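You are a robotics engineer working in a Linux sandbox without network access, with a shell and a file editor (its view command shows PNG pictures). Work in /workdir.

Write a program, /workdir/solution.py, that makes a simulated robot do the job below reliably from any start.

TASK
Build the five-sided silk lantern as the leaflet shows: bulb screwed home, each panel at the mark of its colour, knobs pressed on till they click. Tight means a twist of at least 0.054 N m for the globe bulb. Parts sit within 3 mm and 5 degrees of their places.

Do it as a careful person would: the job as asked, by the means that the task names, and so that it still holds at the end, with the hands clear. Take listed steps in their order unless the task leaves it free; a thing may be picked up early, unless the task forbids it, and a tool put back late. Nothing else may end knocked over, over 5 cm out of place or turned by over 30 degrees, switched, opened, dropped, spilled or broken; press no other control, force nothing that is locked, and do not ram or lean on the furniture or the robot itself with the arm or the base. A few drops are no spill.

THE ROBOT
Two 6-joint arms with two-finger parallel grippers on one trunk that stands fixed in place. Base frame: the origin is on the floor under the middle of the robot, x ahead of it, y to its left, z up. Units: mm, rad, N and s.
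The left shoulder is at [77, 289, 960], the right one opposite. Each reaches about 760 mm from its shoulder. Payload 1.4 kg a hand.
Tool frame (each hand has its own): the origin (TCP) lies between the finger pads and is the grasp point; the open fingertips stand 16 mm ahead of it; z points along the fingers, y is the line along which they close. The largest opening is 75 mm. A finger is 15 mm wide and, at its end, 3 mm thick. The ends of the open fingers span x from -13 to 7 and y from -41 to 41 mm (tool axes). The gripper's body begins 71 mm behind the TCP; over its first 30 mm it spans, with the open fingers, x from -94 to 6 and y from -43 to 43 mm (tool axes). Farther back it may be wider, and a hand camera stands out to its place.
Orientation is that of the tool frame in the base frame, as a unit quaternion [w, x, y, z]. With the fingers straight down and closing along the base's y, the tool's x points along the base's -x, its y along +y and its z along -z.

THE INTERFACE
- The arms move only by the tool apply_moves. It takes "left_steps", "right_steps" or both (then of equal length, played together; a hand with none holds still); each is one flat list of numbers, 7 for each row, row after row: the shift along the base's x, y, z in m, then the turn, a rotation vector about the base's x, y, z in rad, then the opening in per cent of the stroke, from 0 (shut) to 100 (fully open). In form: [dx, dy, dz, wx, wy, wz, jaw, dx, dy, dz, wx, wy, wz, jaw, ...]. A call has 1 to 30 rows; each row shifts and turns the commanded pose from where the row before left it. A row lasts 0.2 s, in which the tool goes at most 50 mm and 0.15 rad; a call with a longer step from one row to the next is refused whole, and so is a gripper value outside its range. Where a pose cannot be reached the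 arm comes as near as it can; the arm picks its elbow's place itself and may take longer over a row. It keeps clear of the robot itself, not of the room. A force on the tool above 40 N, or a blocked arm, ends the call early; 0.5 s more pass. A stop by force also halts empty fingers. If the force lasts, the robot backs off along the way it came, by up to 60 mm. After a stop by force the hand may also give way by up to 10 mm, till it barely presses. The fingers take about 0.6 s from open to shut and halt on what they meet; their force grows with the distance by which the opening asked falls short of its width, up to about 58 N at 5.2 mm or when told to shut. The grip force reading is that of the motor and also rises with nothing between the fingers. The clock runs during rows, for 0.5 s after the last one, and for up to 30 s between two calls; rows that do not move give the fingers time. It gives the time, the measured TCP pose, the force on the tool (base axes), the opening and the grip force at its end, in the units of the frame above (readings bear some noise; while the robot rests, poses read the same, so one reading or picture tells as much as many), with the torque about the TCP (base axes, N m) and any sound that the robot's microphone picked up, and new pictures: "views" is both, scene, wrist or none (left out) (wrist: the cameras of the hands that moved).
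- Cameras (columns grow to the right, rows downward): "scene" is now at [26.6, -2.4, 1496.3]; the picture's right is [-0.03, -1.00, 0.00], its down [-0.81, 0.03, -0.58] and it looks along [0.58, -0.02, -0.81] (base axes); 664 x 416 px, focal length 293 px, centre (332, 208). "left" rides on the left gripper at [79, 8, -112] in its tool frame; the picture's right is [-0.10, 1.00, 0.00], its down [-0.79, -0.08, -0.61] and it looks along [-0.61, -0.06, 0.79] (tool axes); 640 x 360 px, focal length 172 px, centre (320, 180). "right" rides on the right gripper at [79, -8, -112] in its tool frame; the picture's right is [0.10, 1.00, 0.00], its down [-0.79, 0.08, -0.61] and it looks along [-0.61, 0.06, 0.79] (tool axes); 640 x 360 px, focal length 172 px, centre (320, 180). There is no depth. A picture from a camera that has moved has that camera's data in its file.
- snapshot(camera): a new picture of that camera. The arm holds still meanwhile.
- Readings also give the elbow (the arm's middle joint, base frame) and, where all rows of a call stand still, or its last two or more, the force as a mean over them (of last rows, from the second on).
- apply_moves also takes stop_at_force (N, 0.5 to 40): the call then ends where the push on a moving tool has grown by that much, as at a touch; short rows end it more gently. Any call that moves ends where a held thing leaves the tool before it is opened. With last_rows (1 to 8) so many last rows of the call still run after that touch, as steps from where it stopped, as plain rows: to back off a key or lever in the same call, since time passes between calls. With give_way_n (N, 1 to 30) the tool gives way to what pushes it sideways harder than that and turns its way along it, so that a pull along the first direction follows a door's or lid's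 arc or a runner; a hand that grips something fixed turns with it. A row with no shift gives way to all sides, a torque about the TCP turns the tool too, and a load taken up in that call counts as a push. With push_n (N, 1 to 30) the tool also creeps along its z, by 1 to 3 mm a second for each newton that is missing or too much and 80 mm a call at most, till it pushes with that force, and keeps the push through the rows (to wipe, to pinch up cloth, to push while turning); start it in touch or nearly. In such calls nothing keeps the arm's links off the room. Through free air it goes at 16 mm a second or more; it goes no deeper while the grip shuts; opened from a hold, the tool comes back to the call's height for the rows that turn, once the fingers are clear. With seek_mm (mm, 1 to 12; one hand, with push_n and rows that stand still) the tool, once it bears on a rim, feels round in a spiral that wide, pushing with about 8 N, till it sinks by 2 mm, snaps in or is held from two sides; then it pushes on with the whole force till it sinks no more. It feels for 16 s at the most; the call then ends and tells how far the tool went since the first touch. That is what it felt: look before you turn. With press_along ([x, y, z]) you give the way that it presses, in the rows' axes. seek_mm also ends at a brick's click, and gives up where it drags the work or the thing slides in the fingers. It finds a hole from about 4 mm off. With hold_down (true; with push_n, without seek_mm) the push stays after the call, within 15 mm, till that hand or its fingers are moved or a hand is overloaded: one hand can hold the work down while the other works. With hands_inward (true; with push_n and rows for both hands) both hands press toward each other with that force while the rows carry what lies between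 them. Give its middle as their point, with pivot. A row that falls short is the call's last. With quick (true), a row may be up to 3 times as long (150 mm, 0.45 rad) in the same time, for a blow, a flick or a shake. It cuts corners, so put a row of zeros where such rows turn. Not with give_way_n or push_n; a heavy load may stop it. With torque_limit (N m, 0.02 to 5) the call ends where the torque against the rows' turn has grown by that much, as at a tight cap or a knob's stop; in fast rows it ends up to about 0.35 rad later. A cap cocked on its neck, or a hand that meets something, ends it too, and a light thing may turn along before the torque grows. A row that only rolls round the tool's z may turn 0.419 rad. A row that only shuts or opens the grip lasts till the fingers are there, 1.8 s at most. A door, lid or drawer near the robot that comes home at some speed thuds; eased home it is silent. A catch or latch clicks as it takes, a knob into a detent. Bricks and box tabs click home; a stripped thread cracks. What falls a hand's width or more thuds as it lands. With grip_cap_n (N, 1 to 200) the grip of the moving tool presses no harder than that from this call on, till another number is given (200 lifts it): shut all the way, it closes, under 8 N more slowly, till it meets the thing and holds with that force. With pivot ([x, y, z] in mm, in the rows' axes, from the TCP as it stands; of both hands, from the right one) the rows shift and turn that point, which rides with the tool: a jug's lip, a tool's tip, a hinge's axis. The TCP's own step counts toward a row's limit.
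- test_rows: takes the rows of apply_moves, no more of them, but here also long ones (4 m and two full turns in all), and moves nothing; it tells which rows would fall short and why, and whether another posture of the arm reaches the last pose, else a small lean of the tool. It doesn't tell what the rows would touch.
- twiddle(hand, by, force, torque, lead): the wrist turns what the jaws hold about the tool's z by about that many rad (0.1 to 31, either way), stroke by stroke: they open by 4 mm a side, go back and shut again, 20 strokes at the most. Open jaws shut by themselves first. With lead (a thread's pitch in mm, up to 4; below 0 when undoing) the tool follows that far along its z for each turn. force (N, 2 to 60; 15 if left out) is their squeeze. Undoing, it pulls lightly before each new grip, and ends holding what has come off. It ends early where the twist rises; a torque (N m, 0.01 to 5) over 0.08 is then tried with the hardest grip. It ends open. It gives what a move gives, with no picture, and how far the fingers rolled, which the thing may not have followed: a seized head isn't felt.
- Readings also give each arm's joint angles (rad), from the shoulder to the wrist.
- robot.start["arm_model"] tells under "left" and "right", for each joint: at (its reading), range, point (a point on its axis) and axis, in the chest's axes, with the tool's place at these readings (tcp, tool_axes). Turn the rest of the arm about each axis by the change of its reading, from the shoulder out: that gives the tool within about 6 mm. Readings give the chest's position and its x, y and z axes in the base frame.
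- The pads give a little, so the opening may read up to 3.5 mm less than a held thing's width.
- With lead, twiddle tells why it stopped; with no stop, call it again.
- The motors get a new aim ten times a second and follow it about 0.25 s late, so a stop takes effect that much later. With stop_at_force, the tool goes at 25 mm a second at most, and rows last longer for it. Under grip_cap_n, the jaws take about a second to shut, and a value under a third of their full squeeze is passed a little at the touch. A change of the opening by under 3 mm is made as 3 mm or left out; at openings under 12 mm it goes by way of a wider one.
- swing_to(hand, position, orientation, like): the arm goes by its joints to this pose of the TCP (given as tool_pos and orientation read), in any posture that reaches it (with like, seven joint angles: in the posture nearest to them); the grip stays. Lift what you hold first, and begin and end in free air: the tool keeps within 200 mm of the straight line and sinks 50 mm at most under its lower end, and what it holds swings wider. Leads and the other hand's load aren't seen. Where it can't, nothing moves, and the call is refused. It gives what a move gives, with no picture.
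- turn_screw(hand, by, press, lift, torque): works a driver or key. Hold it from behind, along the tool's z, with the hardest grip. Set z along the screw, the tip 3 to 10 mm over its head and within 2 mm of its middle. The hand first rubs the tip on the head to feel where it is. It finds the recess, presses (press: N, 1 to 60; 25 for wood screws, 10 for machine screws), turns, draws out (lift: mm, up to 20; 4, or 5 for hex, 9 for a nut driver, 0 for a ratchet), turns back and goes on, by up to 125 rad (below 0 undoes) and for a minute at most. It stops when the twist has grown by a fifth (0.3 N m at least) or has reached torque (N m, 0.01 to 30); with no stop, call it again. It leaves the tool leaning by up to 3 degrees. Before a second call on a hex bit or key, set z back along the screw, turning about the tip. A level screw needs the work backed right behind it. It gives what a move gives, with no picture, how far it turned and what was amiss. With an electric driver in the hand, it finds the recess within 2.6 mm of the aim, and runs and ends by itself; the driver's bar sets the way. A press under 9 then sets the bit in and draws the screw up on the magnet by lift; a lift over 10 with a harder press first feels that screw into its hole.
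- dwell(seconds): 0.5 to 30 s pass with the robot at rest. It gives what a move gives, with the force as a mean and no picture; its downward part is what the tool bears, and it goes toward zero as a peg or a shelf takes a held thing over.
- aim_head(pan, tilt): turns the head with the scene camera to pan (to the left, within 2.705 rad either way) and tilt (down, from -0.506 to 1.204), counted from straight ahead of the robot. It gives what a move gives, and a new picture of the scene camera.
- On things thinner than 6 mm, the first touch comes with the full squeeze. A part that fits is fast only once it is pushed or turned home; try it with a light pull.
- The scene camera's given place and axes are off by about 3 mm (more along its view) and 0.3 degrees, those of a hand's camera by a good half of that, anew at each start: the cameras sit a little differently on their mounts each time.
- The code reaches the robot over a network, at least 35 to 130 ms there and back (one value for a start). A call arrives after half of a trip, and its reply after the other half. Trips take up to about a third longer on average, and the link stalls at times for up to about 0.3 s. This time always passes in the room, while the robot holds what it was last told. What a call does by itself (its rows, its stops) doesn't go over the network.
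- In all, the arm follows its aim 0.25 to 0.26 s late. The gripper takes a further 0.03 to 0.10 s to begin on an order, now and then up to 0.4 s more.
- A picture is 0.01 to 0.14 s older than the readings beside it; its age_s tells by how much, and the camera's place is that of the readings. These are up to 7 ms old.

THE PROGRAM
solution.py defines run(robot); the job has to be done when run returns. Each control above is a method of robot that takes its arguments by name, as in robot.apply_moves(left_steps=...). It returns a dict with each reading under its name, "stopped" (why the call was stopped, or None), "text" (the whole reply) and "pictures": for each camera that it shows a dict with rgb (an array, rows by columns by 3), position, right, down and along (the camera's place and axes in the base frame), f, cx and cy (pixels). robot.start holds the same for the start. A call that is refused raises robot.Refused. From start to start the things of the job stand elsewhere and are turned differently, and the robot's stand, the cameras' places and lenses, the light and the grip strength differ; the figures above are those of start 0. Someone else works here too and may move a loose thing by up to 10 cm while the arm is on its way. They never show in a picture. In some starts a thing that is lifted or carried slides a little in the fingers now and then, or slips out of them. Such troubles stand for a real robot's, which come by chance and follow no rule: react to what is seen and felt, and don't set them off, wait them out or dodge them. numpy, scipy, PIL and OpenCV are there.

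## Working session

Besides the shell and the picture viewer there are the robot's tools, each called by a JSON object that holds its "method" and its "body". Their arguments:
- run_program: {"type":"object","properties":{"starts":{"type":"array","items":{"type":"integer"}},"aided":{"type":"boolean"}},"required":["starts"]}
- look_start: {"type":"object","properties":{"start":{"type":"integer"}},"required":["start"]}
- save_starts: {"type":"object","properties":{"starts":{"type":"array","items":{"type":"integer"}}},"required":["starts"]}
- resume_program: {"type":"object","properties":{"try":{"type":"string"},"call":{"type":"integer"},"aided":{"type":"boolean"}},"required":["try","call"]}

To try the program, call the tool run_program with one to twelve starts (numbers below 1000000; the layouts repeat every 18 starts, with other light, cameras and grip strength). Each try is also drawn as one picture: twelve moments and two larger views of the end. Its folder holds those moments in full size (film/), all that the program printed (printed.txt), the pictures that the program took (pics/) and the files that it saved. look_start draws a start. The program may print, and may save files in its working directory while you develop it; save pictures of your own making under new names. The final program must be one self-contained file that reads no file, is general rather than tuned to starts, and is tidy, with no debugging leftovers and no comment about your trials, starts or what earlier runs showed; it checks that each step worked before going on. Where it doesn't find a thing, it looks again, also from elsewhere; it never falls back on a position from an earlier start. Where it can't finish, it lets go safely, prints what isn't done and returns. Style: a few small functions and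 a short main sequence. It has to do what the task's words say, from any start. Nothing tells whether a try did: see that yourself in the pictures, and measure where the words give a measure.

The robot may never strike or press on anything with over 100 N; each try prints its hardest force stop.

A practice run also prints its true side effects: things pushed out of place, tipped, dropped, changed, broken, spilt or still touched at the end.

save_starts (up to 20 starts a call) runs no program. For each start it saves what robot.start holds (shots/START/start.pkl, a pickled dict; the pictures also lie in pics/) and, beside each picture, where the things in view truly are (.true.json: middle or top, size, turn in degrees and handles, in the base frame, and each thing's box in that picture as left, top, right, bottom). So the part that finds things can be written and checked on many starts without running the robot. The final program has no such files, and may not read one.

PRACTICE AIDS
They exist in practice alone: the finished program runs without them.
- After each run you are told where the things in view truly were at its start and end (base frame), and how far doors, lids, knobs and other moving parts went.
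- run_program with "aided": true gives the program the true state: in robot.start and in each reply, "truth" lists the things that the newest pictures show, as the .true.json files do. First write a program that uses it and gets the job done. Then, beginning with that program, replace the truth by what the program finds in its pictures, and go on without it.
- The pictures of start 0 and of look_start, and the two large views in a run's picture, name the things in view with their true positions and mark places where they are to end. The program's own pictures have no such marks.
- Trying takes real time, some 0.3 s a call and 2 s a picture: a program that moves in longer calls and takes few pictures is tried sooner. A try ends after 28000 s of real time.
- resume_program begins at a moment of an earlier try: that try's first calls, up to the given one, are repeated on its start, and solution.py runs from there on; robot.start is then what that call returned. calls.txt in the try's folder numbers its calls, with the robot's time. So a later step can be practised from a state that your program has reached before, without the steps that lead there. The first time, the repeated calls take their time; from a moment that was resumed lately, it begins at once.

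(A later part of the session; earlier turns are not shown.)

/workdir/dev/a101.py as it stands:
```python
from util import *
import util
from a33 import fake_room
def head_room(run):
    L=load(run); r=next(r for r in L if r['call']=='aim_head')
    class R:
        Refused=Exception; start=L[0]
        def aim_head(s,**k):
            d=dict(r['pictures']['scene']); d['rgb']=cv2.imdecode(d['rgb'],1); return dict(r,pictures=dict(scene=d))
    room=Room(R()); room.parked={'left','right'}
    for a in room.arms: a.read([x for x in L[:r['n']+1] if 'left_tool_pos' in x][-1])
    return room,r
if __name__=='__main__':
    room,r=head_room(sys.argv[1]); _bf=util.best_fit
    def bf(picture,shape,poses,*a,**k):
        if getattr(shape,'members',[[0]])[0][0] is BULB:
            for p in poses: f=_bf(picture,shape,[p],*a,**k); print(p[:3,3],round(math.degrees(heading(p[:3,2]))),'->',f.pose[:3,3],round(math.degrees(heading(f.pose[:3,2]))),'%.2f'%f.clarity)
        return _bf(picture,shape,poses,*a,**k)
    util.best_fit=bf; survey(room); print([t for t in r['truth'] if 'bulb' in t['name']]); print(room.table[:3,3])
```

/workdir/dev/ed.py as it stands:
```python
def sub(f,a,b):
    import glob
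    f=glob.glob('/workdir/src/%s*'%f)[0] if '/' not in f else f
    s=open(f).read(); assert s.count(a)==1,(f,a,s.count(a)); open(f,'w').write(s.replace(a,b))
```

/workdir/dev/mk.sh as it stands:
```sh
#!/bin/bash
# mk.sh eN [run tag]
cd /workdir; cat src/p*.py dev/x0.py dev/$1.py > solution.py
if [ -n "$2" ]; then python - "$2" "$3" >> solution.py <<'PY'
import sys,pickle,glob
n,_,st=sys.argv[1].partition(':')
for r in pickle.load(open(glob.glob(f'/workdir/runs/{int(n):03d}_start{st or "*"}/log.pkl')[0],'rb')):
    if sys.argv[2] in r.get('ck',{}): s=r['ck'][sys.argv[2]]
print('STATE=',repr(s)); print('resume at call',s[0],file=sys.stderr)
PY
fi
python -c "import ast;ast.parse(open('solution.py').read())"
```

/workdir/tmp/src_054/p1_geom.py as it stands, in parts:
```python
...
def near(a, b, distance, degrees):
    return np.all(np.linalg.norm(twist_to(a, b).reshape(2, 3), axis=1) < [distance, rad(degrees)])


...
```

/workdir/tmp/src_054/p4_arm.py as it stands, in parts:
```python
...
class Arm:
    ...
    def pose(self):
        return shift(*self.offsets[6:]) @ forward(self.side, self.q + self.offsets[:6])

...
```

{"method": "run_program", "body": {"starts": [2,5,12,7], "aided": true}}

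```text
start 2: the program ran to its end; ended at 99 s after 32 calls; force stops 0; side effects: none; picture: runs/055_start2/film.png
truly, at the start (base frame, mm): lantern base middle [385.0, -187.0, 770.0], turned -173.0 degrees; grooved post middle [513.0, -349.0, 816.0], turned 180.0 degrees; blue silk panel middle [376.0, -417.0, 801.0], turned 1.0 degrees; grooved post middle [513.0, -394.0, 816.0], turned 180.0 degrees; red silk panel middle [377.0, -494.0, 801.0], turned 1.0 degrees; grooved post middle [512.0, -439.0, 816.0], turned 180.0 degrees; yellow silk panel middle [375.0, -386.0, 801.0], turned 1.0 degrees; grooved post middle [512.0, -484.0, 816.0], turned 180.0 degrees; green silk panel middle [376.0, -458.0, 801.0], turned 1.0 degrees; grooved post middle [512.0, -529.0, 816.0], turned 180.0 degrees; purple silk panel middle [378.0, -525.0, 801.0], turned 1.0 degrees; five-sided crown ring middle [462.0, 75.0, 745.0], turned -90.0 degrees; globe bulb middle [445.0, 250.0, 756.0], turned 75.0 degrees; brass ball knob middle [333.0, 23.0, 750.0], turned 107.0 degrees; brass ball knob middle [319.0, -32.0, 750.0], turned -75.0 degrees; brass ball knob middle [276.0, 38.0, 750.0], turned -139.0 degrees
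truly, at the end (base frame, mm): lantern base middle [317.0, -165.0, 770.0], turned -148.0 degrees; grooved post middle [513.0, -349.0, 816.0], turned 180.0 degrees; blue silk panel middle [376.0, -417.0, 801.0], turned 1.0 degrees; grooved post middle [513.0, -394.0, 816.0], turned 180.0 degrees; red silk panel middle [377.0, -494.0, 801.0], turned 1.0 degrees; grooved post middle [512.0, -439.0, 816.0], turned 180.0 degrees; yellow silk panel middle [375.0, -386.0, 801.0], turned 1.0 degrees; grooved post middle [512.0, -484.0, 816.0], turned 180.0 degrees; green silk panel middle [376.0, -458.0, 801.0], turned 1.0 degrees; grooved post middle [512.0, -529.0, 816.0], turned 180.0 degrees; purple silk panel middle [378.0, -525.0, 801.0], turned 1.0 degrees; five-sided crown ring middle [462.0, 75.0, 745.0], turned -90.0 degrees; globe bulb middle [445.0, 250.0, 756.0], turned 75.0 degrees; brass ball knob middle [333.0, 23.0, 750.0], turned 107.0 degrees; brass ball knob middle [319.0, -32.0, 750.0], turned -75.0 degrees; brass ball knob middle [276.0, 38.0, 750.0], turned -139.0 degrees
Trying again, as operands could not be broadcast together with shapes (0,) (3,) 
Trying again, as operands could not be broadcast together with shapes (0,) (3,) 
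Trying again, as operands could not be broadcast together with shapes (0,) (3,) 
Trying again, as operands could not be broadcast together with shapes (0,) (3,) 
Trying again, as operands could not be broadcast together with shapes (0,) (3,) 
Trying again, as operands could not be broadcast together with shapes (0,) (3,) 
Trying again, as operands could not be broadcast together with shapes (0,) (3,) 
Trying again, as operands could not be broadcast together with shapes (0,) (3,) 
Trying again, as operands could not be broadcast together with shapes (0,) (3,) 
Trying again, as operands could not be broadcast together with shapes (0,) (3,) 
Trying again, as operands could not be broadcast together with shapes (0,) (3,) 
Giving up, as operands could not be broadcast together with shapes (0,) (3,) . Not done: setting the posts.

start 5: the program ran to its end; ended at 140 s after 73 calls; force stops 0; side effects: none; picture: runs/055_start5/film.png
truly, at the start (base frame, mm): lantern base middle [383.0, -102.0, 770.0], turned 89.0 degrees; grooved post middle [487.0, -286.0, 816.0], turned -172.0 degrees; blue silk panel middle [325.0, -359.0, 801.0], turned 5.0 degrees; grooved post middle [493.0, -331.0, 816.0], turned -172.0 degrees; red silk panel middle [331.0, -435.0, 801.0], turned 5.0 degrees; grooved post middle [500.0, -375.0, 816.0], turned -172.0 degrees; yellow silk panel middle [322.0, -328.0, 801.0], turned 5.0 degrees; grooved post middle [506.0, -420.0, 816.0], turned -172.0 degrees; green silk panel middle [328.0, -400.0, 801.0], turned 5.0 degrees; grooved post middle [512.0, -465.0, 816.0], turned -172.0 degrees; purple silk panel middle [334.0, -467.0, 801.0], turned 5.0 degrees; five-sided crown ring middle [459.0, 109.0, 745.0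], turned -90.0 degrees; globe bulb middle [456.0, 291.0, 756.0], turned -93.0 degrees; brass ball knob middle [271.0, 33.0, 750.0], turned -7.0 degrees; brass ball knob middle [341.0, 55.0, 750.0], turned 126.0 degrees; brass ball knob middle [344.0, 112.0, 750.0], turned -35.0 degrees
truly, at the end (base frame, mm): lantern base middle [349.0, -117.0, 770.0], turned 97.0 degrees; grooved post middle [487.0, -286.0, 816.0], turned -172.0 degrees; blue silk panel middle [325.0, -359.0, 801.0], turned 5.0 degrees; grooved post middle [493.0, -331.0, 816.0], turned -172.0 degrees; red silk panel middle [331.0, -435.0, 801.0], turned 5.0 degrees; grooved post middle [500.0, -375.0, 816.0], turned -172.0 degrees; yellow silk panel middle [322.0, -328.0, 801.0], turned 5.0 degrees; grooved post middle [506.0, -420.0, 816.0], turned -172.0 degrees; green silk panel middle [328.0, -400.0, 801.0], turned 5.0 degrees; grooved post middle [512.0, -465.0, 816.0], turned -172.0 degrees; purple silk panel middle [334.0, -467.0, 801.0], turned 5.0 degrees; five-sided crown ring middle [459.0, 109.0, 745.0], turned -90.0 degrees; globe bulb middle [456.0, 291.0, 756.0], turned -93.0 degrees; brass ball knob middle [271.0, 33.0, 750.0], turned -7.0 degrees; brass ball knob middle [341.0, 55.0, 750.0], turned 126.0 degrees; brass ball knob middle [344.0, 112.0, 750.0], turned -35.0 degrees
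Trying again, as operands could not be broadcast together with shapes (0,) (3,) 
Trying again, as operands could not be broadcast together with shapes (0,) (3,) 
Trying again, as operands could not be broadcast together with shapes (0,) (3,) 
Trying again, as operands could not be broadcast together with shapes (0,) (3,) 
Trying again, as operands could not be broadcast together with shapes (0,) (3,) 
Trying again, as operands could not be broadcast together with shapes (0,) (3,) 
Trying again, as operands could not be broadcast together with shapes (0,) (3,) 
Trying again, as operands could not be broadcast together with shapes (0,) (3,) 
Trying again, as operands could not be broadcast together with shapes (0,) (3,) 
Trying again, as operands could not be broadcast together with shapes (0,) (3,) 
Trying again, as operands could not be broadcast together with shapes (0,) (3,) 
Giving up, as operands could not be broadcast together with shapes (0,) (3,) . Not done: setting the posts.

start 12: the program ran to its end; ended at 134 s after 56 calls; force stops 0; side effects: none; picture: runs/055_start12/film.png
truly, at the start (base frame, mm): lantern base middle [347.0, 73.0, 770.0], turned 2.0 degrees; grooved post middle [425.0, -71.0, 816.0], turned -172.0 degrees; blue silk panel middle [296.0, -148.0, 801.0], turned 14.0 degrees; grooved post middle [432.0, -116.0, 816.0], turned -172.0 degrees; red silk panel middle [315.0, -222.0, 801.0], turned 14.0 degrees; grooved post middle [438.0, -160.0, 816.0], turned -172.0 degrees; yellow silk panel middle [289.0, -118.0, 801.0], turned 14.0 degrees; grooved post middle [445.0, -205.0, 816.0], turned -172.0 degrees; green silk panel middle [306.0, -187.0, 801.0], turned 14.0 degrees; grooved post middle [451.0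, -250.0, 816.0], turned -172.0 degrees; purple silk panel middle [323.0, -253.0, 801.0], turned 14.0 degrees; five-sided crown ring middle [391.0, 306.0, 745.0], turned -179.0 degrees; globe bulb middle [450.0, 468.0, 756.0], turned -29.0 degrees; brass ball knob middle [203.0, 133.0, 750.0], turned 167.0 degrees; brass ball knob middle [241.0, 238.0, 750.0], turned -89.0 degrees; brass ball knob middle [193.0, 228.0, 750.0], turned -155.0 degrees
truly, at the end (base frame, mm): lantern base middle [283.0, 32.0, 770.0], turned 28.0 degrees; grooved post middle [425.0, -71.0, 816.0], turned -172.0 degrees; blue silk panel middle [296.0, -148.0, 801.0], turned 14.0 degrees; grooved post middle [432.0, -116.0, 816.0], turned -172.0 degrees; red silk panel middle [315.0, -222.0, 801.0], turned 14.0 degrees; grooved post middle [438.0, -160.0, 816.0], turned -172.0 degrees; yellow silk panel middle [289.0, -118.0, 801.0], turned 14.0 degrees; grooved post middle [445.0, -205.0, 816.0], turned -172.0 degrees; green silk panel middle [306.0, -187.0, 801.0], turned 14.0 degrees; grooved post middle [451.0, -250.0, 816.0], turned -172.0 degrees; purple silk panel middle [323.0, -253.0, 801.0], turned 14.0 degrees; five-sided crown ring middle [391.0, 306.0, 745.0], turned -179.0 degrees; globe bulb middle [450.0, 468.0, 756.0], turned -29.0 degrees; brass ball knob middle [412.0, 156.0, 750.0], turned -148.0 degrees; brass ball knob middle [241.0, 238.0, 750.0], turned -89.0 degrees; brass ball knob middle [193.0, 228.0, 750.0], turned -155.0 degrees
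Trying again, as operands could not be broadcast together with shapes (0,) (3,) 
Trying again, as operands could not be broadcast together with shapes (0,) (3,) 
Trying again, as operands could not be broadcast together with shapes (0,) (3,) 
Trying again, as operands could not be broadcast together with shapes (0,) (3,) 
Trying again, as operands could not be broadcast together with shapes (0,) (3,) 
Trying again, as operands could not be broadcast together with shapes (0,) (3,) 
Trying again, as operands could not be broadcast together with shapes (0,) (3,) 
Trying again, as operands could not be broadcast together with shapes (0,) (3,) 
Trying again, as operands could not be broadcast together with shapes (0,) (3,) 
Trying again, as operands could not be broadcast together with shapes (0,) (3,) 
Trying again, as operands could not be broadcast together with shapes (0,) (3,) 
Giving up, as operands could not be broadcast together with shapes (0,) (3,) . Not done: setting the posts.

start 7: the program ran to its end; ended at 138 s after 68 calls; force stops 0; side effects: none; picture: runs/055_start7/film.png
truly, at the start (base frame, mm): lantern base middle [473.0, -95.0, 770.0], turned 168.0 degrees; grooved post middle [547.0, -285.0, 816.0], turned 176.0 degrees; blue silk panel middle [384.0, -298.0, 801.0], turned 25.0 degrees; grooved post middle [544.0, -330.0, 816.0], turned 176.0 degrees; red silk panel middle [416.0, -368.0, 801.0], turned 25.0 degrees; grooved post middle [541.0, -375.0, 816.0], turned 176.0 degrees; yellow silk panel middle [370.0, -270.0, 801.0], turned 25.0 degrees; grooved post middle [538.0, -420.0, 816.0], turned 176.0 degrees; green silk panel middle [401.0, -335.0, 801.0], turned 25.0 degrees; grooved post middle [535.0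, -464.0, 816.0], turned 176.0 degrees; purple silk panel middle [430.0, -396.0, 801.0], turned 25.0 degrees; five-sided crown ring middle [515.0, 188.0, 745.0], turned -89.0 degrees; globe bulb middle [544.0, 345.0, 756.0], turned 124.0 degrees; brass ball knob middle [334.0, 108.0, 750.0], turned 158.0 degrees; brass ball knob middle [355.0, 162.0, 750.0], turned -82.0 degrees; brass ball knob middle [395.0, 170.0, 750.0], turned 23.0 degrees
truly, at the end (base frame, mm): lantern base middle [370.0, -134.0, 770.0], turned 169.0 degrees; grooved post middle [547.0, -285.0, 816.0], turned 176.0 degrees; blue silk panel middle [384.0, -298.0, 801.0], turned 25.0 degrees; grooved post middle [544.0, -330.0, 816.0], turned 176.0 degrees; red silk panel middle [416.0, -368.0, 801.0], turned 25.0 degrees; grooved post middle [541.0, -375.0, 816.0], turned 176.0 degrees; yellow silk panel middle [370.0, -270.0, 801.0], turned 25.0 degrees; grooved post middle [538.0, -420.0, 816.0], turned 176.0 degrees; green silk panel middle [401.0, -335.0, 801.0], turned 25.0 degrees; grooved post middle [535.0, -464.0, 816.0], turned 176.0 degrees; purple silk panel middle [430.0, -396.0, 801.0], turned 25.0 degrees; five-sided crown ring middle [515.0, 188.0, 745.0], turned -89.0 degrees; globe bulb middle [544.0, 345.0, 756.0], turned 124.0 degrees; brass ball knob middle [334.0, 108.0, 750.0], turned 158.0 degrees; brass ball knob middle [355.0, 162.0, 750.0], turned -82.0 degrees; brass ball knob middle [395.0, 170.0, 750.0], turned 23.0 degrees
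Trying again, as operands could not be broadcast together with shapes (0,) (3,) 
Trying again, as operands could not be broadcast together with shapes (0,) (3,) 
Trying again, as operands could not be broadcast together with shapes (0,) (3,) 
Trying again, as operands could not be broadcast together with shapes (0,) (3,) 
Trying again, as operands could not be broadcast together with shapes (0,) (3,) 
Trying again, as operands could not be broadcast together with shapes (0,) (3,) 
Trying again, as operands could not be broadcast together with shapes (0,) (3,) 
Trying again, as operands could not be broadcast together with shapes (0,) (3,) 
Trying again, as operands could not be broadcast together with shapes (0,) (3,) 
Trying again, as operands could not be broadcast together with shapes (0,) (3,) 
Trying again, as operands could not be broadcast together with shapes (0,) (3,) 
Giving up, as operands could not be broadcast together with shapes (0,) (3,) . Not done: setting the posts.
```

```bash
cd /workdir/dev; cat > t.py <<'EOF'
from ed import sub
sub('p7','''    taken = [thing.pose[:3, 3] for thing in room.things if thing.seated]
    return [at for at in seats if np.linalg.norm(taken - (host.pose @ at)[:3, 3], axis=1).min() > 6]''',
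'''    return [at for at in seats if not any(thing.seated and near(thing.pose, host.pose @ at, 6, 360) for thing in room.things)]''')
EOF
python t.py; ./mk.sh e24; grep '!!' ../tmp/surv_old.txt; wc -l ../tmp/surv_old.txt; export OMP_NUM_THREADS=1; (python a102.py 0 > ../tmp/n0.txt 2>&1; python a102.py 1 > ../tmp/n1.txt 2>&1) > /dev/null 2>&1 &
```

```text
054:88 bas 0.64/2 rin 0.78/6 pan 0.17/3 pos 0.39/1 bul 0.35/671!! knobs 0.79 0.76 0.72 0.69 0.65 [3, 3, 3] 90s
36 ../tmp/surv_old.txt
```

{"method": "run_program", "body": {"starts": [2,5,12,7], "aided": true}}

```text
start 2: the program ran to its end; ended at 1694 s after 1253 calls; force stops 0; side effects: ln post3 is still touched; picture: runs/056_start2/film.png
truly, at the start (base frame, mm): lantern base middle [385.0, -187.0, 770.0], turned -173.0 degrees; grooved post middle [513.0, -349.0, 816.0], turned 180.0 degrees; blue silk panel middle [376.0, -417.0, 801.0], turned 1.0 degrees; grooved post middle [513.0, -394.0, 816.0], turned 180.0 degrees; red silk panel middle [377.0, -494.0, 801.0], turned 1.0 degrees; grooved post middle [512.0, -439.0, 816.0], turned 180.0 degrees; yellow silk panel middle [375.0, -386.0, 801.0], turned 1.0 degrees; grooved post middle [512.0, -484.0, 816.0], turned 180.0 degrees; green silk panel middle [376.0, -458.0, 801.0], turned 1.0 degrees; grooved post middle [512.0, -529.0, 816.0], turned 180.0 degrees; purple silk panel middle [378.0, -525.0, 801.0], turned 1.0 degrees; five-sided crown ring middle [462.0, 75.0, 745.0], turned -90.0 degrees; globe bulb middle [445.0, 250.0, 756.0], turned 75.0 degrees; brass ball knob middle [333.0, 23.0, 750.0], turned 107.0 degrees; brass ball knob middle [319.0, -32.0, 750.0], turned -75.0 degrees; brass ball knob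 middle [276.0, 38.0, 750.0], turned -139.0 degrees
truly, at the end (base frame, mm): lantern base middle [322.0, -166.0, 770.0], turned -143.0 degrees; grooved post middle [383.0, -134.0, 832.0], turned 20.0 degrees; blue silk panel middle [376.0, -417.0, 801.0], turned 1.0 degrees; grooved post middle [314.0, -86.0, 832.0], turned 91.0 degrees; red silk panel middle [377.0, -494.0, 801.0], turned 1.0 degrees; grooved post middle [359.0, -215.0, 832.0], turned -54.0 degrees; yellow silk panel middle [375.0, -386.0, 801.0], turned 1.0 degrees; grooved post middle [203.0, -131.0, 826.0], turned 178.0 degrees; green silk panel middle [376.0, -458.0, 801.0], turned 1.0 degrees; grooved post middle [512.0, -529.0, 816.0], turned 180.0 degrees; purple silk panel middle [378.0, -525.0, 801.0], turned 1.0 degrees; five-sided crown ring middle [462.0, 75.0, 745.0], turned -90.0 degrees; globe bulb middle [445.0, 250.0, 756.0], turned 75.0 degrees; brass ball knob middle [333.0, 23.0, 750.0], turned 107.0 degrees; brass ball knob middle [319.0, -32.0, 750.0], turned -75.0 degrees; brass ball knob middle [272.0, -13.0, 750.0], turned -144.0 degrees
Trying again, as injected
48   size_up [-1.5 2.7 0.0 -0.0 -0.0 -0.6] [([512.0, -349.0, 816.0], 180.0, 0)] mine [513.9 -342.3 816.1]
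Trying again, as injected
99   size_up [-1.5 1.1 4.3 2.5 3.7 -0.2] [([519.0, -397.0, 816.0], 179.0, 8)] mine [520.2 -392.0 820.3]
Trying again, as injected
143   size_up [-0.6 1.2 0.0 -0.0 0.0 -0.2] [([513.0, -439.0, 816.0], 179.0, 0)] mine [515.7 -433.2 816.2]
Trying again, as injected
190   size_up [-1.2 -0.1 -0.2 -9.6 -13.5 -0.1] [([496.0, -475.0, 820.0], -158.0, 20)] mine [497.8 -469.0 813.6]
Trying again, as the post does not go in
Trying again, as the post does not go in
Trying again, as the post does not go in
Trying again, as the post does not go in
Trying again, as the post does not go in
Trying again, as the post does not go in
Trying again, as the post does not go in
Trying again, as the post does not go in
Trying again, as the post has turned in the fingers
Trying again, as no grasp takes the post to its place
Giving up, as no grasp takes the post to its place. Not done: setting the posts.
Trying again, as matmul: Input operand 1 does not have enough dimensions (has 0, gufunc core with signature (n?,k),(k,m?)->(n?,m?) requires 1)

start 5: the program ran to its end; ended at 652 s after 395 calls; force stops 0; side effects: none; picture: runs/056_start5/film.png
truly, at the start (base frame, mm): lantern base middle [383.0, -102.0, 770.0], turned 89.0 degrees; grooved post middle [487.0, -286.0, 816.0], turned -172.0 degrees; blue silk panel middle [325.0, -359.0, 801.0], turned 5.0 degrees; grooved post middle [493.0, -331.0, 816.0], turned -172.0 degrees; red silk panel middle [331.0, -435.0, 801.0], turned 5.0 degrees; grooved post middle [500.0, -375.0, 816.0], turned -172.0 degrees; yellow silk panel middle [322.0, -328.0, 801.0], turned 5.0 degrees; grooved post middle [506.0, -420.0, 816.0], turned -172.0 degrees; green silk panel middle [328.0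, -400.0, 801.0], turned 5.0 degrees; grooved post middle [512.0, -465.0, 816.0], turned -172.0 degrees; purple silk panel middle [334.0, -467.0, 801.0], turned 5.0 degrees; five-sided crown ring middle [459.0, 109.0, 745.0], turned -90.0 degrees; globe bulb middle [456.0, 291.0, 756.0], turned -93.0 degrees; brass ball knob middle [271.0, 33.0, 750.0], turned -7.0 degrees; brass ball knob middle [341.0, 55.0, 750.0], turned 126.0 degrees; brass ball knob middle [344.0, 112.0, 750.0], turned -35.0 degrees
truly, at the end (base frame, mm): lantern base middle [343.0, -114.0, 770.0], turned 95.0 degrees; grooved post middle [407.0, -66.0, 832.0], turned 39.0 degrees; blue silk panel middle [325.0, -359.0, 801.0], turned 5.0 degrees; grooved post middle [415.0, -151.0, 832.0], turned -31.0 degrees; red silk panel middle [331.0, -435.0, 801.0], turned 5.0 degrees; grooved post middle [325.0, -47.0, 832.0], turned 114.0 degrees; yellow silk panel middle [322.0, -328.0, 801.0], turned 5.0 degrees; grooved post middle [436.0, -257.0, 752.0], turned -62.0 degrees; green silk panel middle [328.0, -400.0, 801.0], turned 5.0 degrees; grooved post middle [512.0, -465.0, 816.0], turned -172.0 degrees; purple silk panel middle [334.0, -467.0, 801.0], turned 5.0 degrees; five-sided crown ring middle [459.0, 109.0, 745.0], turned -90.0 degrees; globe bulb middle [456.0, 291.0, 756.0], turned -93.0 degrees; brass ball knob middle [271.0, 33.0, 750.0], turned -7.0 degrees; brass ball knob middle [341.0, 55.0, 750.0], turned 126.0 degrees; brass ball knob middle [344.0, 112.0, 750.0], turned -35.0 degrees
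Trying again, as injected
64   size_up [-1.2 -2.6 2.5 -1.6 5.2 -0.2] [([493.0, -285.0, 816.0], -176.0, 7)] mine [493.1 -291.7 818.3]
Trying again, as injected
103   size_up [-2.0 1.8 8.7 -12.2 11.6 2.5] [([506.0, -315.0, 819.0], -174.0, 23)] mine [505.0 -318.7 821.7]
Trying again, as injected
148   size_up [-4.2 -1.3 0.0 0.0 -0.0 0.1] [([503.0, -374.0, 816.0], -169.0, 5)] mine [497.2 -380.5 816.1]
Trying again, as injected
185   size_up [-2.7 1.5 4.5 8.4 19.6 -0.2] [([522.0, -426.0, 820.0], -171.0, 19)] mine [522.4 -430.9 817.2]
Trying again, as no grasp takes the post to its place
189   size_up [1.0 -0.7 4.0 2.3 4.4 -0.9] [([522.0, -426.0, 820.0], -171.0, 19)] mine [527.4 -434.0 819.2]
Trying again, as no grasp takes the post to its place
193   size_up [-0.5 -1.6 -8.8 -5.4 -8.7 2.7] [([522.0, -426.0, 820.0], -171.0, 19)] mine [518.9 -429.6 813.8]
Trying again, as the post has turned in the fingers
Trying again, as the post has turned in the fingers
Trying again, as the post has turned in the fingers
Trying again, as no grasp takes the post to its place
Trying again, as no grasp takes the post to its place
Trying again, as no grasp takes the post to its place
Trying again, as no grasp takes the post to its place
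Trying again, as no grasp takes the post to its place
Giving up, as no grasp takes the post to its place. Not done: setting the posts.
Trying again, as matmul: Input operand 1 does not have enough dimensions (has 0, gufunc core with signature (n?,k),(k,m?)->(n?,m?) requires 1)

start 12: the program ran to its end; ended at 603 s after 324 calls; force stops 0; side effects: none; picture: runs/056_start12/film.png
truly, at the start (base frame, mm): lantern base middle [347.0, 73.0, 770.0], turned 2.0 degrees; grooved post middle [425.0, -71.0, 816.0], turned -172.0 degrees; blue silk panel middle [296.0, -148.0, 801.0], turned 14.0 degrees; grooved post middle [432.0, -116.0, 816.0], turned -172.0 degrees; red silk panel middle [315.0, -222.0, 801.0], turned 14.0 degrees; grooved post middle [438.0, -160.0, 816.0], turned -172.0 degrees; yellow silk panel middle [289.0, -118.0, 801.0], turned 14.0 degrees; grooved post middle [445.0, -205.0, 816.0], turned -172.0 degrees; green silk panel middle [306.0, -187.0, 801.0], turned 14.0 degrees; grooved post middle [451.0, -250.0, 816.0], turned -172.0 degrees; purple silk panel middle [323.0, -253.0, 801.0], turned 14.0 degrees; five-sided crown ring middle [391.0, 306.0, 745.0], turned -179.0 degrees; globe bulb middle [450.0, 468.0, 756.0], turned -29.0 degrees; brass ball knob middle [203.0, 133.0, 750.0], turned 167.0 degrees; brass ball knob middle [241.0, 238.0, 750.0], turned -89.0 degrees; brass ball knob middle [193.0, 228.0, 750.0], turned -155.0 degrees
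truly, at the end (base frame, mm): lantern base middle [286.0, 30.0, 770.0], turned 26.0 degrees; grooved post middle [342.0, 71.0, 832.0], turned 44.0 degrees; blue silk panel middle [296.0, -148.0, 801.0], turned 14.0 degrees; grooved post middle [259.0, 85.0, 832.0], turned 116.0 degrees; red silk panel middle [315.0, -222.0, 801.0], turned 14.0 degrees; grooved post middle [355.0, -12.0, 832.0], turned -27.0 degrees; yellow silk panel middle [289.0, -118.0, 801.0], turned 14.0 degrees; grooved post middle [220.0, 11.0, 832.0], turned -170.0 degrees; green silk panel middle [306.0, -187.0, 801.0], turned 14.0 degrees; grooved post middle [279.0, -50.0, 832.0], turned -102.0 degrees; purple silk panel middle [323.0, -253.0, 801.0], turned 14.0 degrees; five-sided crown ring middle [391.0, 306.0, 745.0], turned -179.0 degrees; globe bulb middle [450.0, 468.0, 756.0], turned -29.0 degrees; brass ball knob middle [292.0, 173.0, 750.0], turned 167.0 degrees; brass ball knob middle [241.0, 238.0, 750.0], turned -89.0 degrees; brass ball knob middle [193.0, 228.0, 750.0], turned -155.0 degrees
Trying again, as injected
100   size_up [-2.0 -0.7 0.0 -0.0 -0.0 -0.2] [([425.0, -71.0, 816.0], -170.0, 0)] mine [419.9 -64.9 815.8]
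Trying again, as injected
147   size_up [-0.2 -1.2 0.0 -0.0 0.0 0.2] [([430.0, -120.0, 816.0], -172.0, 5)] mine [428.3 -109.9 815.8]
Trying again, as injected
187   size_up [-1.0 3.8 6.5 -21.2 -1.8 2.9] [([436.0, -138.0, 819.0], -165.0, 25)] mine [431.7 -127.1 817.7]
Trying again, as injected
232   size_up [-0.1 2.5 9.4 14.5 -8.2 -1.1] [([439.0, -220.0, 820.0], -173.0, 18)] mine [431.0 -209.2 822.7]
276   [apply_moves]  the right forearm leant on something, up to 9 N
277   [apply_moves]  the right forearm leant on something, up to 9 N
278   [apply_moves]  the right forearm leant on something, up to 7 N
279   [apply_moves]  the right forearm leant on something, up to 6 N
280   [apply_moves]  the right forearm leant on something, up to 6 N
281   [apply_moves]  the right forearm leant on something, up to 8 N
282   [apply_moves]  the right forearm leant on something, up to 5 N
Trying again, as injected
287   size_up [10.9 4.9 5.5 26.4 -11.6 3.7] [([434.0, -252.0, 819.0], -179.0, 30)] mine [450.6 -259.9 816.2]
Trying again, as the post is not where it was
295   size_up [0.6 -5.6 3.1 -19.9 -24.7 -6.6] [([434.0, -252.0, 819.0], -179.0, 30)] mine [425.5 -245.5 817.1]
The lantern is built.

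start 7: the program ran to its end; ended at 729 s after 482 calls; force stops 0; side effects: none; picture: runs/056_start7/film.png
truly, at the start (base frame, mm): lantern base middle [473.0, -95.0, 770.0], turned 168.0 degrees; grooved post middle [547.0, -285.0, 816.0], turned 176.0 degrees; blue silk panel middle [384.0, -298.0, 801.0], turned 25.0 degrees; grooved post middle [544.0, -330.0, 816.0], turned 176.0 degrees; red silk panel middle [416.0, -368.0, 801.0], turned 25.0 degrees; grooved post middle [541.0, -375.0, 816.0], turned 176.0 degrees; yellow silk panel middle [370.0, -270.0, 801.0], turned 25.0 degrees; grooved post middle [538.0, -420.0, 816.0], turned 176.0 degrees; green silk panel middle [401.0, -335.0, 801.0], turned 25.0 degrees; grooved post middle [535.0, -464.0, 816.0], turned 176.0 degrees; purple silk panel middle [430.0, -396.0, 801.0], turned 25.0 degrees; five-sided crown ring middle [515.0, 188.0, 745.0], turned -89.0 degrees; globe bulb middle [544.0, 345.0, 756.0], turned 124.0 degrees; brass ball knob middle [334.0, 108.0, 750.0], turned 158.0 degrees; brass ball knob middle [355.0, 162.0, 750.0], turned -82.0 degrees; brass ball knob middle [395.0, 170.0, 750.0], turned 23.0 degrees
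truly, at the end (base frame, mm): lantern base middle [370.0, -127.0, 770.0], turned 170.0 degrees; grooved post middle [422.0, -67.0, 832.0], turned 45.0 degrees; blue silk panel middle [384.0, -298.0, 801.0], turned 25.0 degrees; grooved post middle [435.0, -150.0, 832.0], turned -29.0 degrees; red silk panel middle [416.0, -368.0, 801.0], turned 25.0 degrees; grooved post middle [339.0, -53.0, 832.0], turned 116.0 degrees; yellow silk panel middle [370.0, -270.0, 801.0], turned 25.0 degrees; grooved post middle [359.0, -188.0, 832.0], turned -100.0 degrees; green silk panel middle [401.0, -335.0, 801.0], turned 25.0 degrees; grooved post middle [548.0, -473.0, 820.0], turned -177.0 degrees; purple silk panel middle [430.0, -396.0, 801.0], turned 25.0 degrees; five-sided crown ring middle [515.0, 188.0, 745.0], turned -89.0 degrees; globe bulb middle [544.0, 345.0, 756.0], turned 124.0 degrees; brass ball knob middle [334.0, 108.0, 750.0], turned 158.0 degrees; brass ball knob middle [355.0, 162.0, 750.0], turned -82.0 degrees; brass ball knob middle [395.0, 170.0, 750.0], turned 23.0 degrees
Trying again, as injected
65   size_up [-2.0 0.9 -0.0 -0.0 -0.0 -0.3] [([547.0, -285.0, 816.0], 178.0, 1)] mine [536.7 -280.9 816.4]
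Trying again, as injected
105   size_up [0.5 -1.6 0.0 0.0 0.0 0.5] [([544.0, -330.0, 816.0], 173.0, 0)] mine [536.6 -327.8 816.4]
Trying again, as injected
148   size_up [-0.3 0.6 4.3 -0.3 -6.9 -0.8] [([536.0, -376.0, 816.0], 176.0, 6)] mine [525.9 -371.7 820.3]
Trying again, as injected
218   size_up [0.2 0.5 1.3 -1.5 13.7 0.1] [([550.0, -418.0, 819.0], 167.0, 13)] mine [541.1 -414.1 816.3]
Trying again, as the post does not go in
Trying again, as injected
397   size_up [0.6 1.0 5.4 9.0 13.2 -1.3] [([548.0, -473.0, 819.0], -174.0, 18)] mine [536.2 -468.9 819.9]
Trying again, as the post has turned in the fingers
Trying again, as no grasp takes the post to its place
Trying again, as no grasp takes the post to its place
Trying again, as no grasp takes the post to its place
Trying again, as no grasp takes the post to its place
Trying again, as no grasp takes the post to its place
Trying again, as no grasp takes the post to its place
Trying again, as no grasp takes the post to its place
Trying again, as no grasp takes the post to its place
Trying again, as no grasp takes the post to its place
Giving up, as no grasp takes the post to its place. Not done: setting the posts.
Trying again, as matmul: Input operand 1 does not have enough dimensions (has 0, gufunc core with signature (n?,k),(k,m?)->(n?,m?) requires 1)
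```

```bash
cd /workdir; awk '$1>=268 && $1<=286' runs/056_start12/say.txt | cut -c1-220; echo; grep -h "matmul" runs/056_start*/say.txt | cut -c150-400; echo; awk '$1>=183' runs/056_start5/say.txt | cut -c1-200 | head -70; grep -l "leant" runs/0[45]*/say.txt
```

```text
268     r see base 709/0.84 [0.7 0.3 -0.8 -0.0 -0.1 0.2] 
268     r see post 106/0.86 [0.1 -0.0 0.2 0.4 0.1 0.3] 
268    truth post [22.4 -68.3 92.0] y-72 t0; post [71.4 0.2 92.0] y0 t0; post [-57.9 -43.6 92.0] y-143 t0; post [22.0 67.6 92.0] y74 t0;
269 CHECKPOINT s7
269 TAKE post right cost 0.1 lean 0 0 [446.7 -239.5 757.8]
272     r see post rack 124/0.56 [-2.4 -4.9 -1.0 -0.0 0.2 -0.9] 
272     r see post 88/0.77 [-0.2 -2.3 -0.4 -2.9 6.7 -0.9] 
275     r see post rack 190/0.88 [-2.2 2.0 0.2 0.0 0.3 0.1] 
275     r see post 106/0.91 [-0.7 0.2 0.3 0.5 0.4 -0.6] 
276   [apply_moves]  the right forearm leant on something, up to 9 N
277   [apply_moves]  the right forearm leant on something, up to 9 N
278   [apply_moves]  the right forearm leant on something, up to 7 N
279   [apply_moves]  the right forearm leant on something, up to 6 N
280   [apply_moves]  the right forearm leant on something, up to 6 N
281   [apply_moves]  the right forearm leant on something, up to 8 N
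281   gripped 21.6 [-1.7 0.0 14.8 0.0 -0.3 -0.0] F [-0.3 0.2 0.5]
282   [apply_moves]  the right forearm leant on something, up to 5 N
282 INJECT drop [463.4 -235.1 906.6]
283 SETBACK injected ['set_post', 'build_in', 'bring', 'put']

wn', 'put']
n', 'put']
n', 'put']

185     r see post rack 373/0.73 [1.2 -0.4 0.1 -0.2 -0.8 -0.4] 
185   size_up [-2.7 1.5 4.5 8.4 19.6 -0.2] [([522.0, -426.0, 820.0], -171.0, 19)] mine [522.4 -430.9 817.2]
185 SETBACK no grasp takes the post to its place ['set_post', 'build_in', 'bring', 'next_move']
187   spot post rack [500.0 -378.8 740.3] 0.22
189     r see post rack 288/0.74 [2.8 -3.5 -2.8 0.2 -0.3 0.3] 
189   size_up [1.0 -0.7 4.0 2.3 4.4 -0.9] [([522.0, -426.0, 820.0], -171.0, 19)] mine [527.4 -434.0 819.2]
189 SETBACK no grasp takes the post to its place ['set_post', 'build_in', 'bring', 'next_move']
191   spot post rack [500.1 -378.9 740.3] 0.21
193     r see post rack 303/0.72 [-1.7 0.4 1.2 0.1 0.0 -0.0] 
193   size_up [-0.5 -1.6 -8.8 -5.4 -8.7 2.7] [([522.0, -426.0, 820.0], -171.0, 19)] mine [518.9 -429.6 813.8]
193 TAKE post right cost 1.8 lean 25 40 [503.9 -426.8 757.9]
195     r see post rack 291/0.71 [0.4 3.9 -1.1 -0.3 0.1 -0.3] 
195     r see post 68/0.78 [4.8 -1.5 0.3 2.8 1.7 -0.1] 
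197     r see post rack 293/0.80 [-3.5 1.0 0.4 -0.1 0.0 -0.1] 
197     r see post 77/0.89 [4.2 -1.2 0.5 1.0 2.5 0.1] 
199   gripped 20.1 [0.7 -0.0 0.6 0.0 0.2 0.0] F [-3.1 1.1 -0.1]
201     r held post 79/0.74 [4.7 -1.0 -4.9 0.1 4.3 -1.6] 
203     r see base 399/0.70 [-10.5 1.6 3.2 0.4 1.1 -0.2] 
203     r held post 66/0.62 [0.2 0.2 0.4 -0.0 -0.3 0.1] 
205    glide [3.3 -3.7 15.7 -1.0 -0.7 -0.3] F [0.7 0.2 0.4] o 20.1
206     r see base 420/0.73 [-0.4 0.3 -0.3 0.1 0.1 0.1] 
206     r held post 76/0.71 [0.1 -0.1 -0.2 0.0 0.2 -0.0] 
206    aimed [3.7 -3.4 16.1 -1.0 -0.9 -0.3] F [0.7 0.2 0.4] o 20.1
213    settle [-1.0 1.2 17.6 -0.1 -0.1 0.1] F [0.2 0.6 0.2] o 20.1
214    dip [1.5 -2.6 10.7 -1.3 -0.9 0.2] F [0.5 -0.6 2.6] o 20.1
215    dip [-1.6 0.5 10.5 -1.0 -0.6 0.2] F [1.1 -1.3 5.4] o 20.1
216    dip [-0.8 1.2 16.2 0.2 1.0 0.2] F [-0.4 1.4 -0.9] o 20.1
217    glide [-0.4 1.4 21.2 0.2 0.2 -0.1] F [-0.3 0.6 -2.0] o 20.1
218     r see base 445/0.76 [1.5 -0.6 0.4 -0.0 -0.2 -0.1] 
218     r held post 70/0.68 [2.3 1.0 1.6 -0.0 -1.3 0.3] 
218    aimed [-0.6 -1.2 18.2 0.5 1.4 -0.2] F [-0.3 0.6 -2.0] o 20.1
225    settle [-1.7 0.8 19.8 1.3 0.9 0.0] F [0.6 1.1 -1.0] o 20.1
226    dip [2.1 -3.9 10.0 -0.2 -0.3 -0.1] F [1.0 -1.1 2.2] o 20.1
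227    dip [-0.7 -1.4 9.5 -0.2 -0.0 0.1] F [1.0 -2.0 6.4] o 20.1
228    glide [-12.0 8.6 8.3 1.2 1.9 0.4] F [0.0 -0.6 6.8] o 20.1
229    glide [0.9 -1.7 16.8 0.9 1.1 -0.0] F [-1.8 1.0 0.2] o 20.1
230    glide [0.2 1.4 42.7 0.2 0.1 -0.1] F [0.9 0.4 -0.8] o 20.1
231   witness at [-146.1 -144.0 121.7] lean 40
232     r see base 393/0.73 [0.1 -0.2 -0.2 -0.1 -0.1 0.1] 
232     r held post 69/0.66 [12.6 2.1 -11.5 -0.1 9.1 1.3] 
233     l see base 280/0.62 [1.2 1.8 0.5 0.8 -0.3 0.8] 
233     l held post 79/0.85 [0.3 -1.1 -6.8 0.1 1.0 -0.5] 
233 SETBACK the post has turned in the fingers ['set_post', 'build_in', 'bring', 'put', 'put', 'enter', 'take_aim']
233 HOLDING post right cost 0.9 lean 42 52 [321.4 -200.2 822.1]
233   gripped 20.1 [0.0 0.0 0.0 -0.0 0.0 -0.0] F [0.2 -0.3 -1.7]
233     r held post 63/0.62 [-0.6 0.7 0.8 -0.0 -0.5 0.4] 
233    aimed [17.3 -10.9 47.9 -5.5 -7.7 -0.9] F [0.2 0.3 -1.7] o 20.1
236     r see base 398/0.75 [0.1 -0.1 -0.2 0.2 0.2 -0.1] 
236     r held post 76/0.69 [-0.1 0.1 1.0 -0.2 -0.6 0.9] 
236    aimed [3.4 -3.3 37.0 -1.4 -0.4 17.1] F [-0.1 -0.9 -0.6] o 20.1
237    settle [1.9 -1.3 37.5 -0.6 -0.3 18.1] F [0.6 1.0 0.3] o 20.1
238    glide [1.0 -4.9 16.1 -1.2 -0.3 0.2] F [1.4 -0.4 0.4] o 20.1
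239     r see base 397/0.69 [-0.9 0.8 0.3 0.1 0.1 -0.0] 
239     r held post 75/0.68 [0.0 0.0 0.1 -0.0 -0.1 0.1] 
239    aimed [1.6 -4.0 15.9 -1.1 -0.3 0.2] F [1.4 -0.4 0.4] o 20.1
246    settle [0.9 1.0 15.6 -0.2 -0.3 -0.1] F [-0.7 -1.2 1.1] o 20.1
247    dip [1.6 -0.8 12.7 -0.8 -0.5 -0.2] F [1.1 -1.5 5.0] o 20.1
248    dip [-1.6 1.1 12.1 -0.9 0.1 0.1] F [0.8 -1.9 6.6] o 20.1
249    dip [-0.7 2.3 16.3 -0.7 -0.4 0.1] F [-0.6 0.8 -1.3] o 20.1
250    glide [-0.8 3.3 23.0 0.8 -0.2 0.1] F [0.3 0.8 -0.8] o 20.1
251     r see base 376/0.69 [0.8 -0.6 0.1 -0.0 -0.2 0.0] 
251     r held post 76/0.72 [2.4 0.1 -1.3 -0.0 0.9 0.2] 
251    aimed [0.9 1.3 21.8 0.0 -0.9 -0.0] F [0.3 0.8 -0.8] o 20.1
258    settle [-1.3 5.0 23.7 0.9 -0.3 -0.1] F [-0.4 0.9 -1.0] o 20.1
259    dip [-0.5 -1.5 12.6 -1.4 -0.6 -0.1] F [0.8 -0.1 4.1] o 20.1
260    dip [-3.7 0.7 12.2 -1.5 0.0 0.1] F [1.1 -1.5 6.5] o 20.1
261    dip [-2.8 1.2 16.0 -1.1 -0.1 0.2] F [-0.3 0.3 -0.1] o 20.1
262    glide [1.6 1.3 24.4 0.3 -0.7 0.0] F [-1.1 1.5 -0.6] o 20.1
263    glide [1.8 0.2 43.1 0.3 -0.4 -0.3] F [0.2 -0.3 -1.8] o 20.1
264   witness at [-196.8 -57.3 122.7] lean 30
runs/056_start12/say.txt
```

```bash
cd /workdir; awk '$1>=395 && $1<=430' runs/056_start7/say.txt | cut -c1-200 | head -40; echo; awk '$1>=188 && $1<=215' runs/056_start2/say.txt | cut -c1-200 | head -40
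```

```text
397     r see post rack 338/0.77 [-1.4 -0.4 2.2 0.2 -0.1 0.4] 
397   size_up [0.6 1.0 5.4 9.0 13.2 -1.3] [([548.0, -473.0, 819.0], -174.0, 18)] mine [536.2 -468.9 819.9]
397 TAKE post right cost 0.7 lean 26 40 [523.2 -459.9 764.2]
399     r see post rack 369/0.84 [2.1 0.2 -1.3 0.2 0.2 -0.4] 
399     r see post 82/0.91 [-0.5 -0.9 -0.0 -0.6 -0.0 -0.0] 
402     r see post rack 376/0.89 [0.2 1.2 0.6 0.1 0.1 0.4] 
402     r see post 82/0.91 [-0.5 -0.2 -0.1 -0.2 0.3 0.0] 
404   gripped 21.6 [1.0 0.0 0.9 -0.0 0.4 0.0] F [-3.6 1.0 0.1]
406     r held post 89/0.80 [1.1 0.3 -0.7 -0.0 0.6 0.2] 
408     r see base 610/0.83 [2.4 1.0 0.4 0.2 -0.6 -0.5] 
408     r held post 86/0.75 [-0.0 -0.0 0.2 0.0 -0.2 -0.0] 
410    glide [2.1 -0.3 16.0 0.2 -0.9 0.0] F [0.1 0.8 1.1] o 21.6
411     r see base 602/0.84 [-0.8 -0.8 -0.3 -0.1 0.1 -0.0] 
411     r held post 90/0.81 [0.1 -0.0 -0.1 0.0 0.1 -0.1] 
411    aimed [1.4 -0.8 16.1 0.1 -0.9 0.1] F [0.1 0.8 1.1] o 21.6
418    settle [-0.8 -0.9 15.0 0.1 -0.2 0.0] F [-0.1 -1.9 0.9] o 21.6
419    dip [0.0 -0.2 12.7 0.4 -0.6 0.0] F [2.8 0.5 2.8] o 21.6
420    dip [-0.4 -0.4 12.3 0.5 -0.6 -0.0] F [2.8 0.7 6.1] o 21.6
421    dip [-1.7 -2.6 18.2 -0.0 2.7 -0.1] F [-0.6 -0.9 -0.7] o 21.6
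422    glide [0.0 1.7 18.4 0.2 0.0 0.0] F [2.7 0.5 -0.6] o 21.6
423     r see base 572/0.82 [-1.1 0.8 -0.0 -0.0 0.1 0.3] 
423     r held post 80/0.72 [0.4 0.1 -0.2 -0.0 0.2 0.2] 
423    aimed [-0.4 2.3 18.3 0.0 -0.1 -0.4] F [2.7 0.5 -0.6] o 21.6
430    settle [-4.6 -2.4 19.6 -0.3 0.5 0.0] F [-0.0 1.2 -0.3] o 21.6

190     r see post rack 400/0.76 [0.7 -0.2 0.2 -0.2 -0.0 -0.0] 
190   size_up [-1.2 -0.1 -0.2 -9.6 -13.5 -0.1] [([496.0, -475.0, 820.0], -158.0, 20)] mine [497.8 -469.0 813.6]
190 TAKE post right cost 0.3 lean 17 0 [511.8 -478.7 758.1]
192     r see post rack 438/0.84 [-2.2 -1.3 -1.2 -0.0 0.2 -0.2] 
192     r see post 77/0.86 [1.1 -2.3 0.1 -1.7 0.2 -0.2] 
194     r see post rack 391/0.76 [-0.6 1.8 -0.4 0.1 0.1 0.1] 
194     r see post 76/0.87 [1.1 -1.5 0.1 0.2 -1.1 0.1] 
200   gripped 21.8 [-2.1 0.0 -2.6 -0.0 -0.3 0.0] F [0.1 -0.1 0.9]
202     r held post 75/0.80 [-7.0 -0.1 -0.1 0.3 -1.4 0.1] 
204     r see base 307/0.83 [-6.5 1.3 -1.0 0.3 0.3 -1.5] 
204     r held post 72/0.65 [-0.0 0.2 0.1 -0.1 1.0 -0.0] 
206    glide [0.4 -0.0 18.4 0.2 -0.2 -0.3] F [-0.9 -1.5 -0.8] o 21.8
207     r see base 313/0.86 [-0.1 1.4 0.3 0.2 -0.1 0.2] 
207     r held post 75/0.69 [0.0 0.0 -0.0 0.1 -0.1 -0.1] 
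207    aimed [-0.1 0.8 18.2 0.5 -0.1 -0.5] F [-0.9 -1.5 -0.8] o 21.8
208    settle [-2.3 -2.6 18.2 -0.2 0.2 0.0] F [-0.8 -1.3 -0.3] o 21.8
209    dip [1.0 2.4 10.7 1.4 -0.9 0.0] F [-1.1 -0.0 0.0] o 21.8
210    dip [2.6 5.1 6.7 2.2 -1.5 0.0] F [0.4 -0.8 4.5] o 21.8
211    glide [3.0 4.0 6.6 0.5 -0.4 0.0] F [-0.6 -0.6 7.7] o 21.8
212    STIR [3.8 4.1 6.3 0.5 -0.5 -0.3] F [-0.6 -0.3 7.8] o 21.8
213    glide [4.4 3.5 6.3 0.3 -0.6 0.1] F [-1.2 2.2 10.1] o 21.8
214    glide [0.7 -1.1 19.6 -0.0 -0.3 0.1] F [-0.9 0.5 -1.7] o 21.8
215     r see base 320/0.87 [-0.9 0.6 0.2 0.1 0.1 0.2] 
215     r held post 76/0.70 [0.0 0.1 0.0 -0.0 0.1 -0.0] 
215    aimed [-0.3 -1.2 19.3 0.0 -0.3 -0.1] F [-0.9 0.5 -1.7] o 21.8
```

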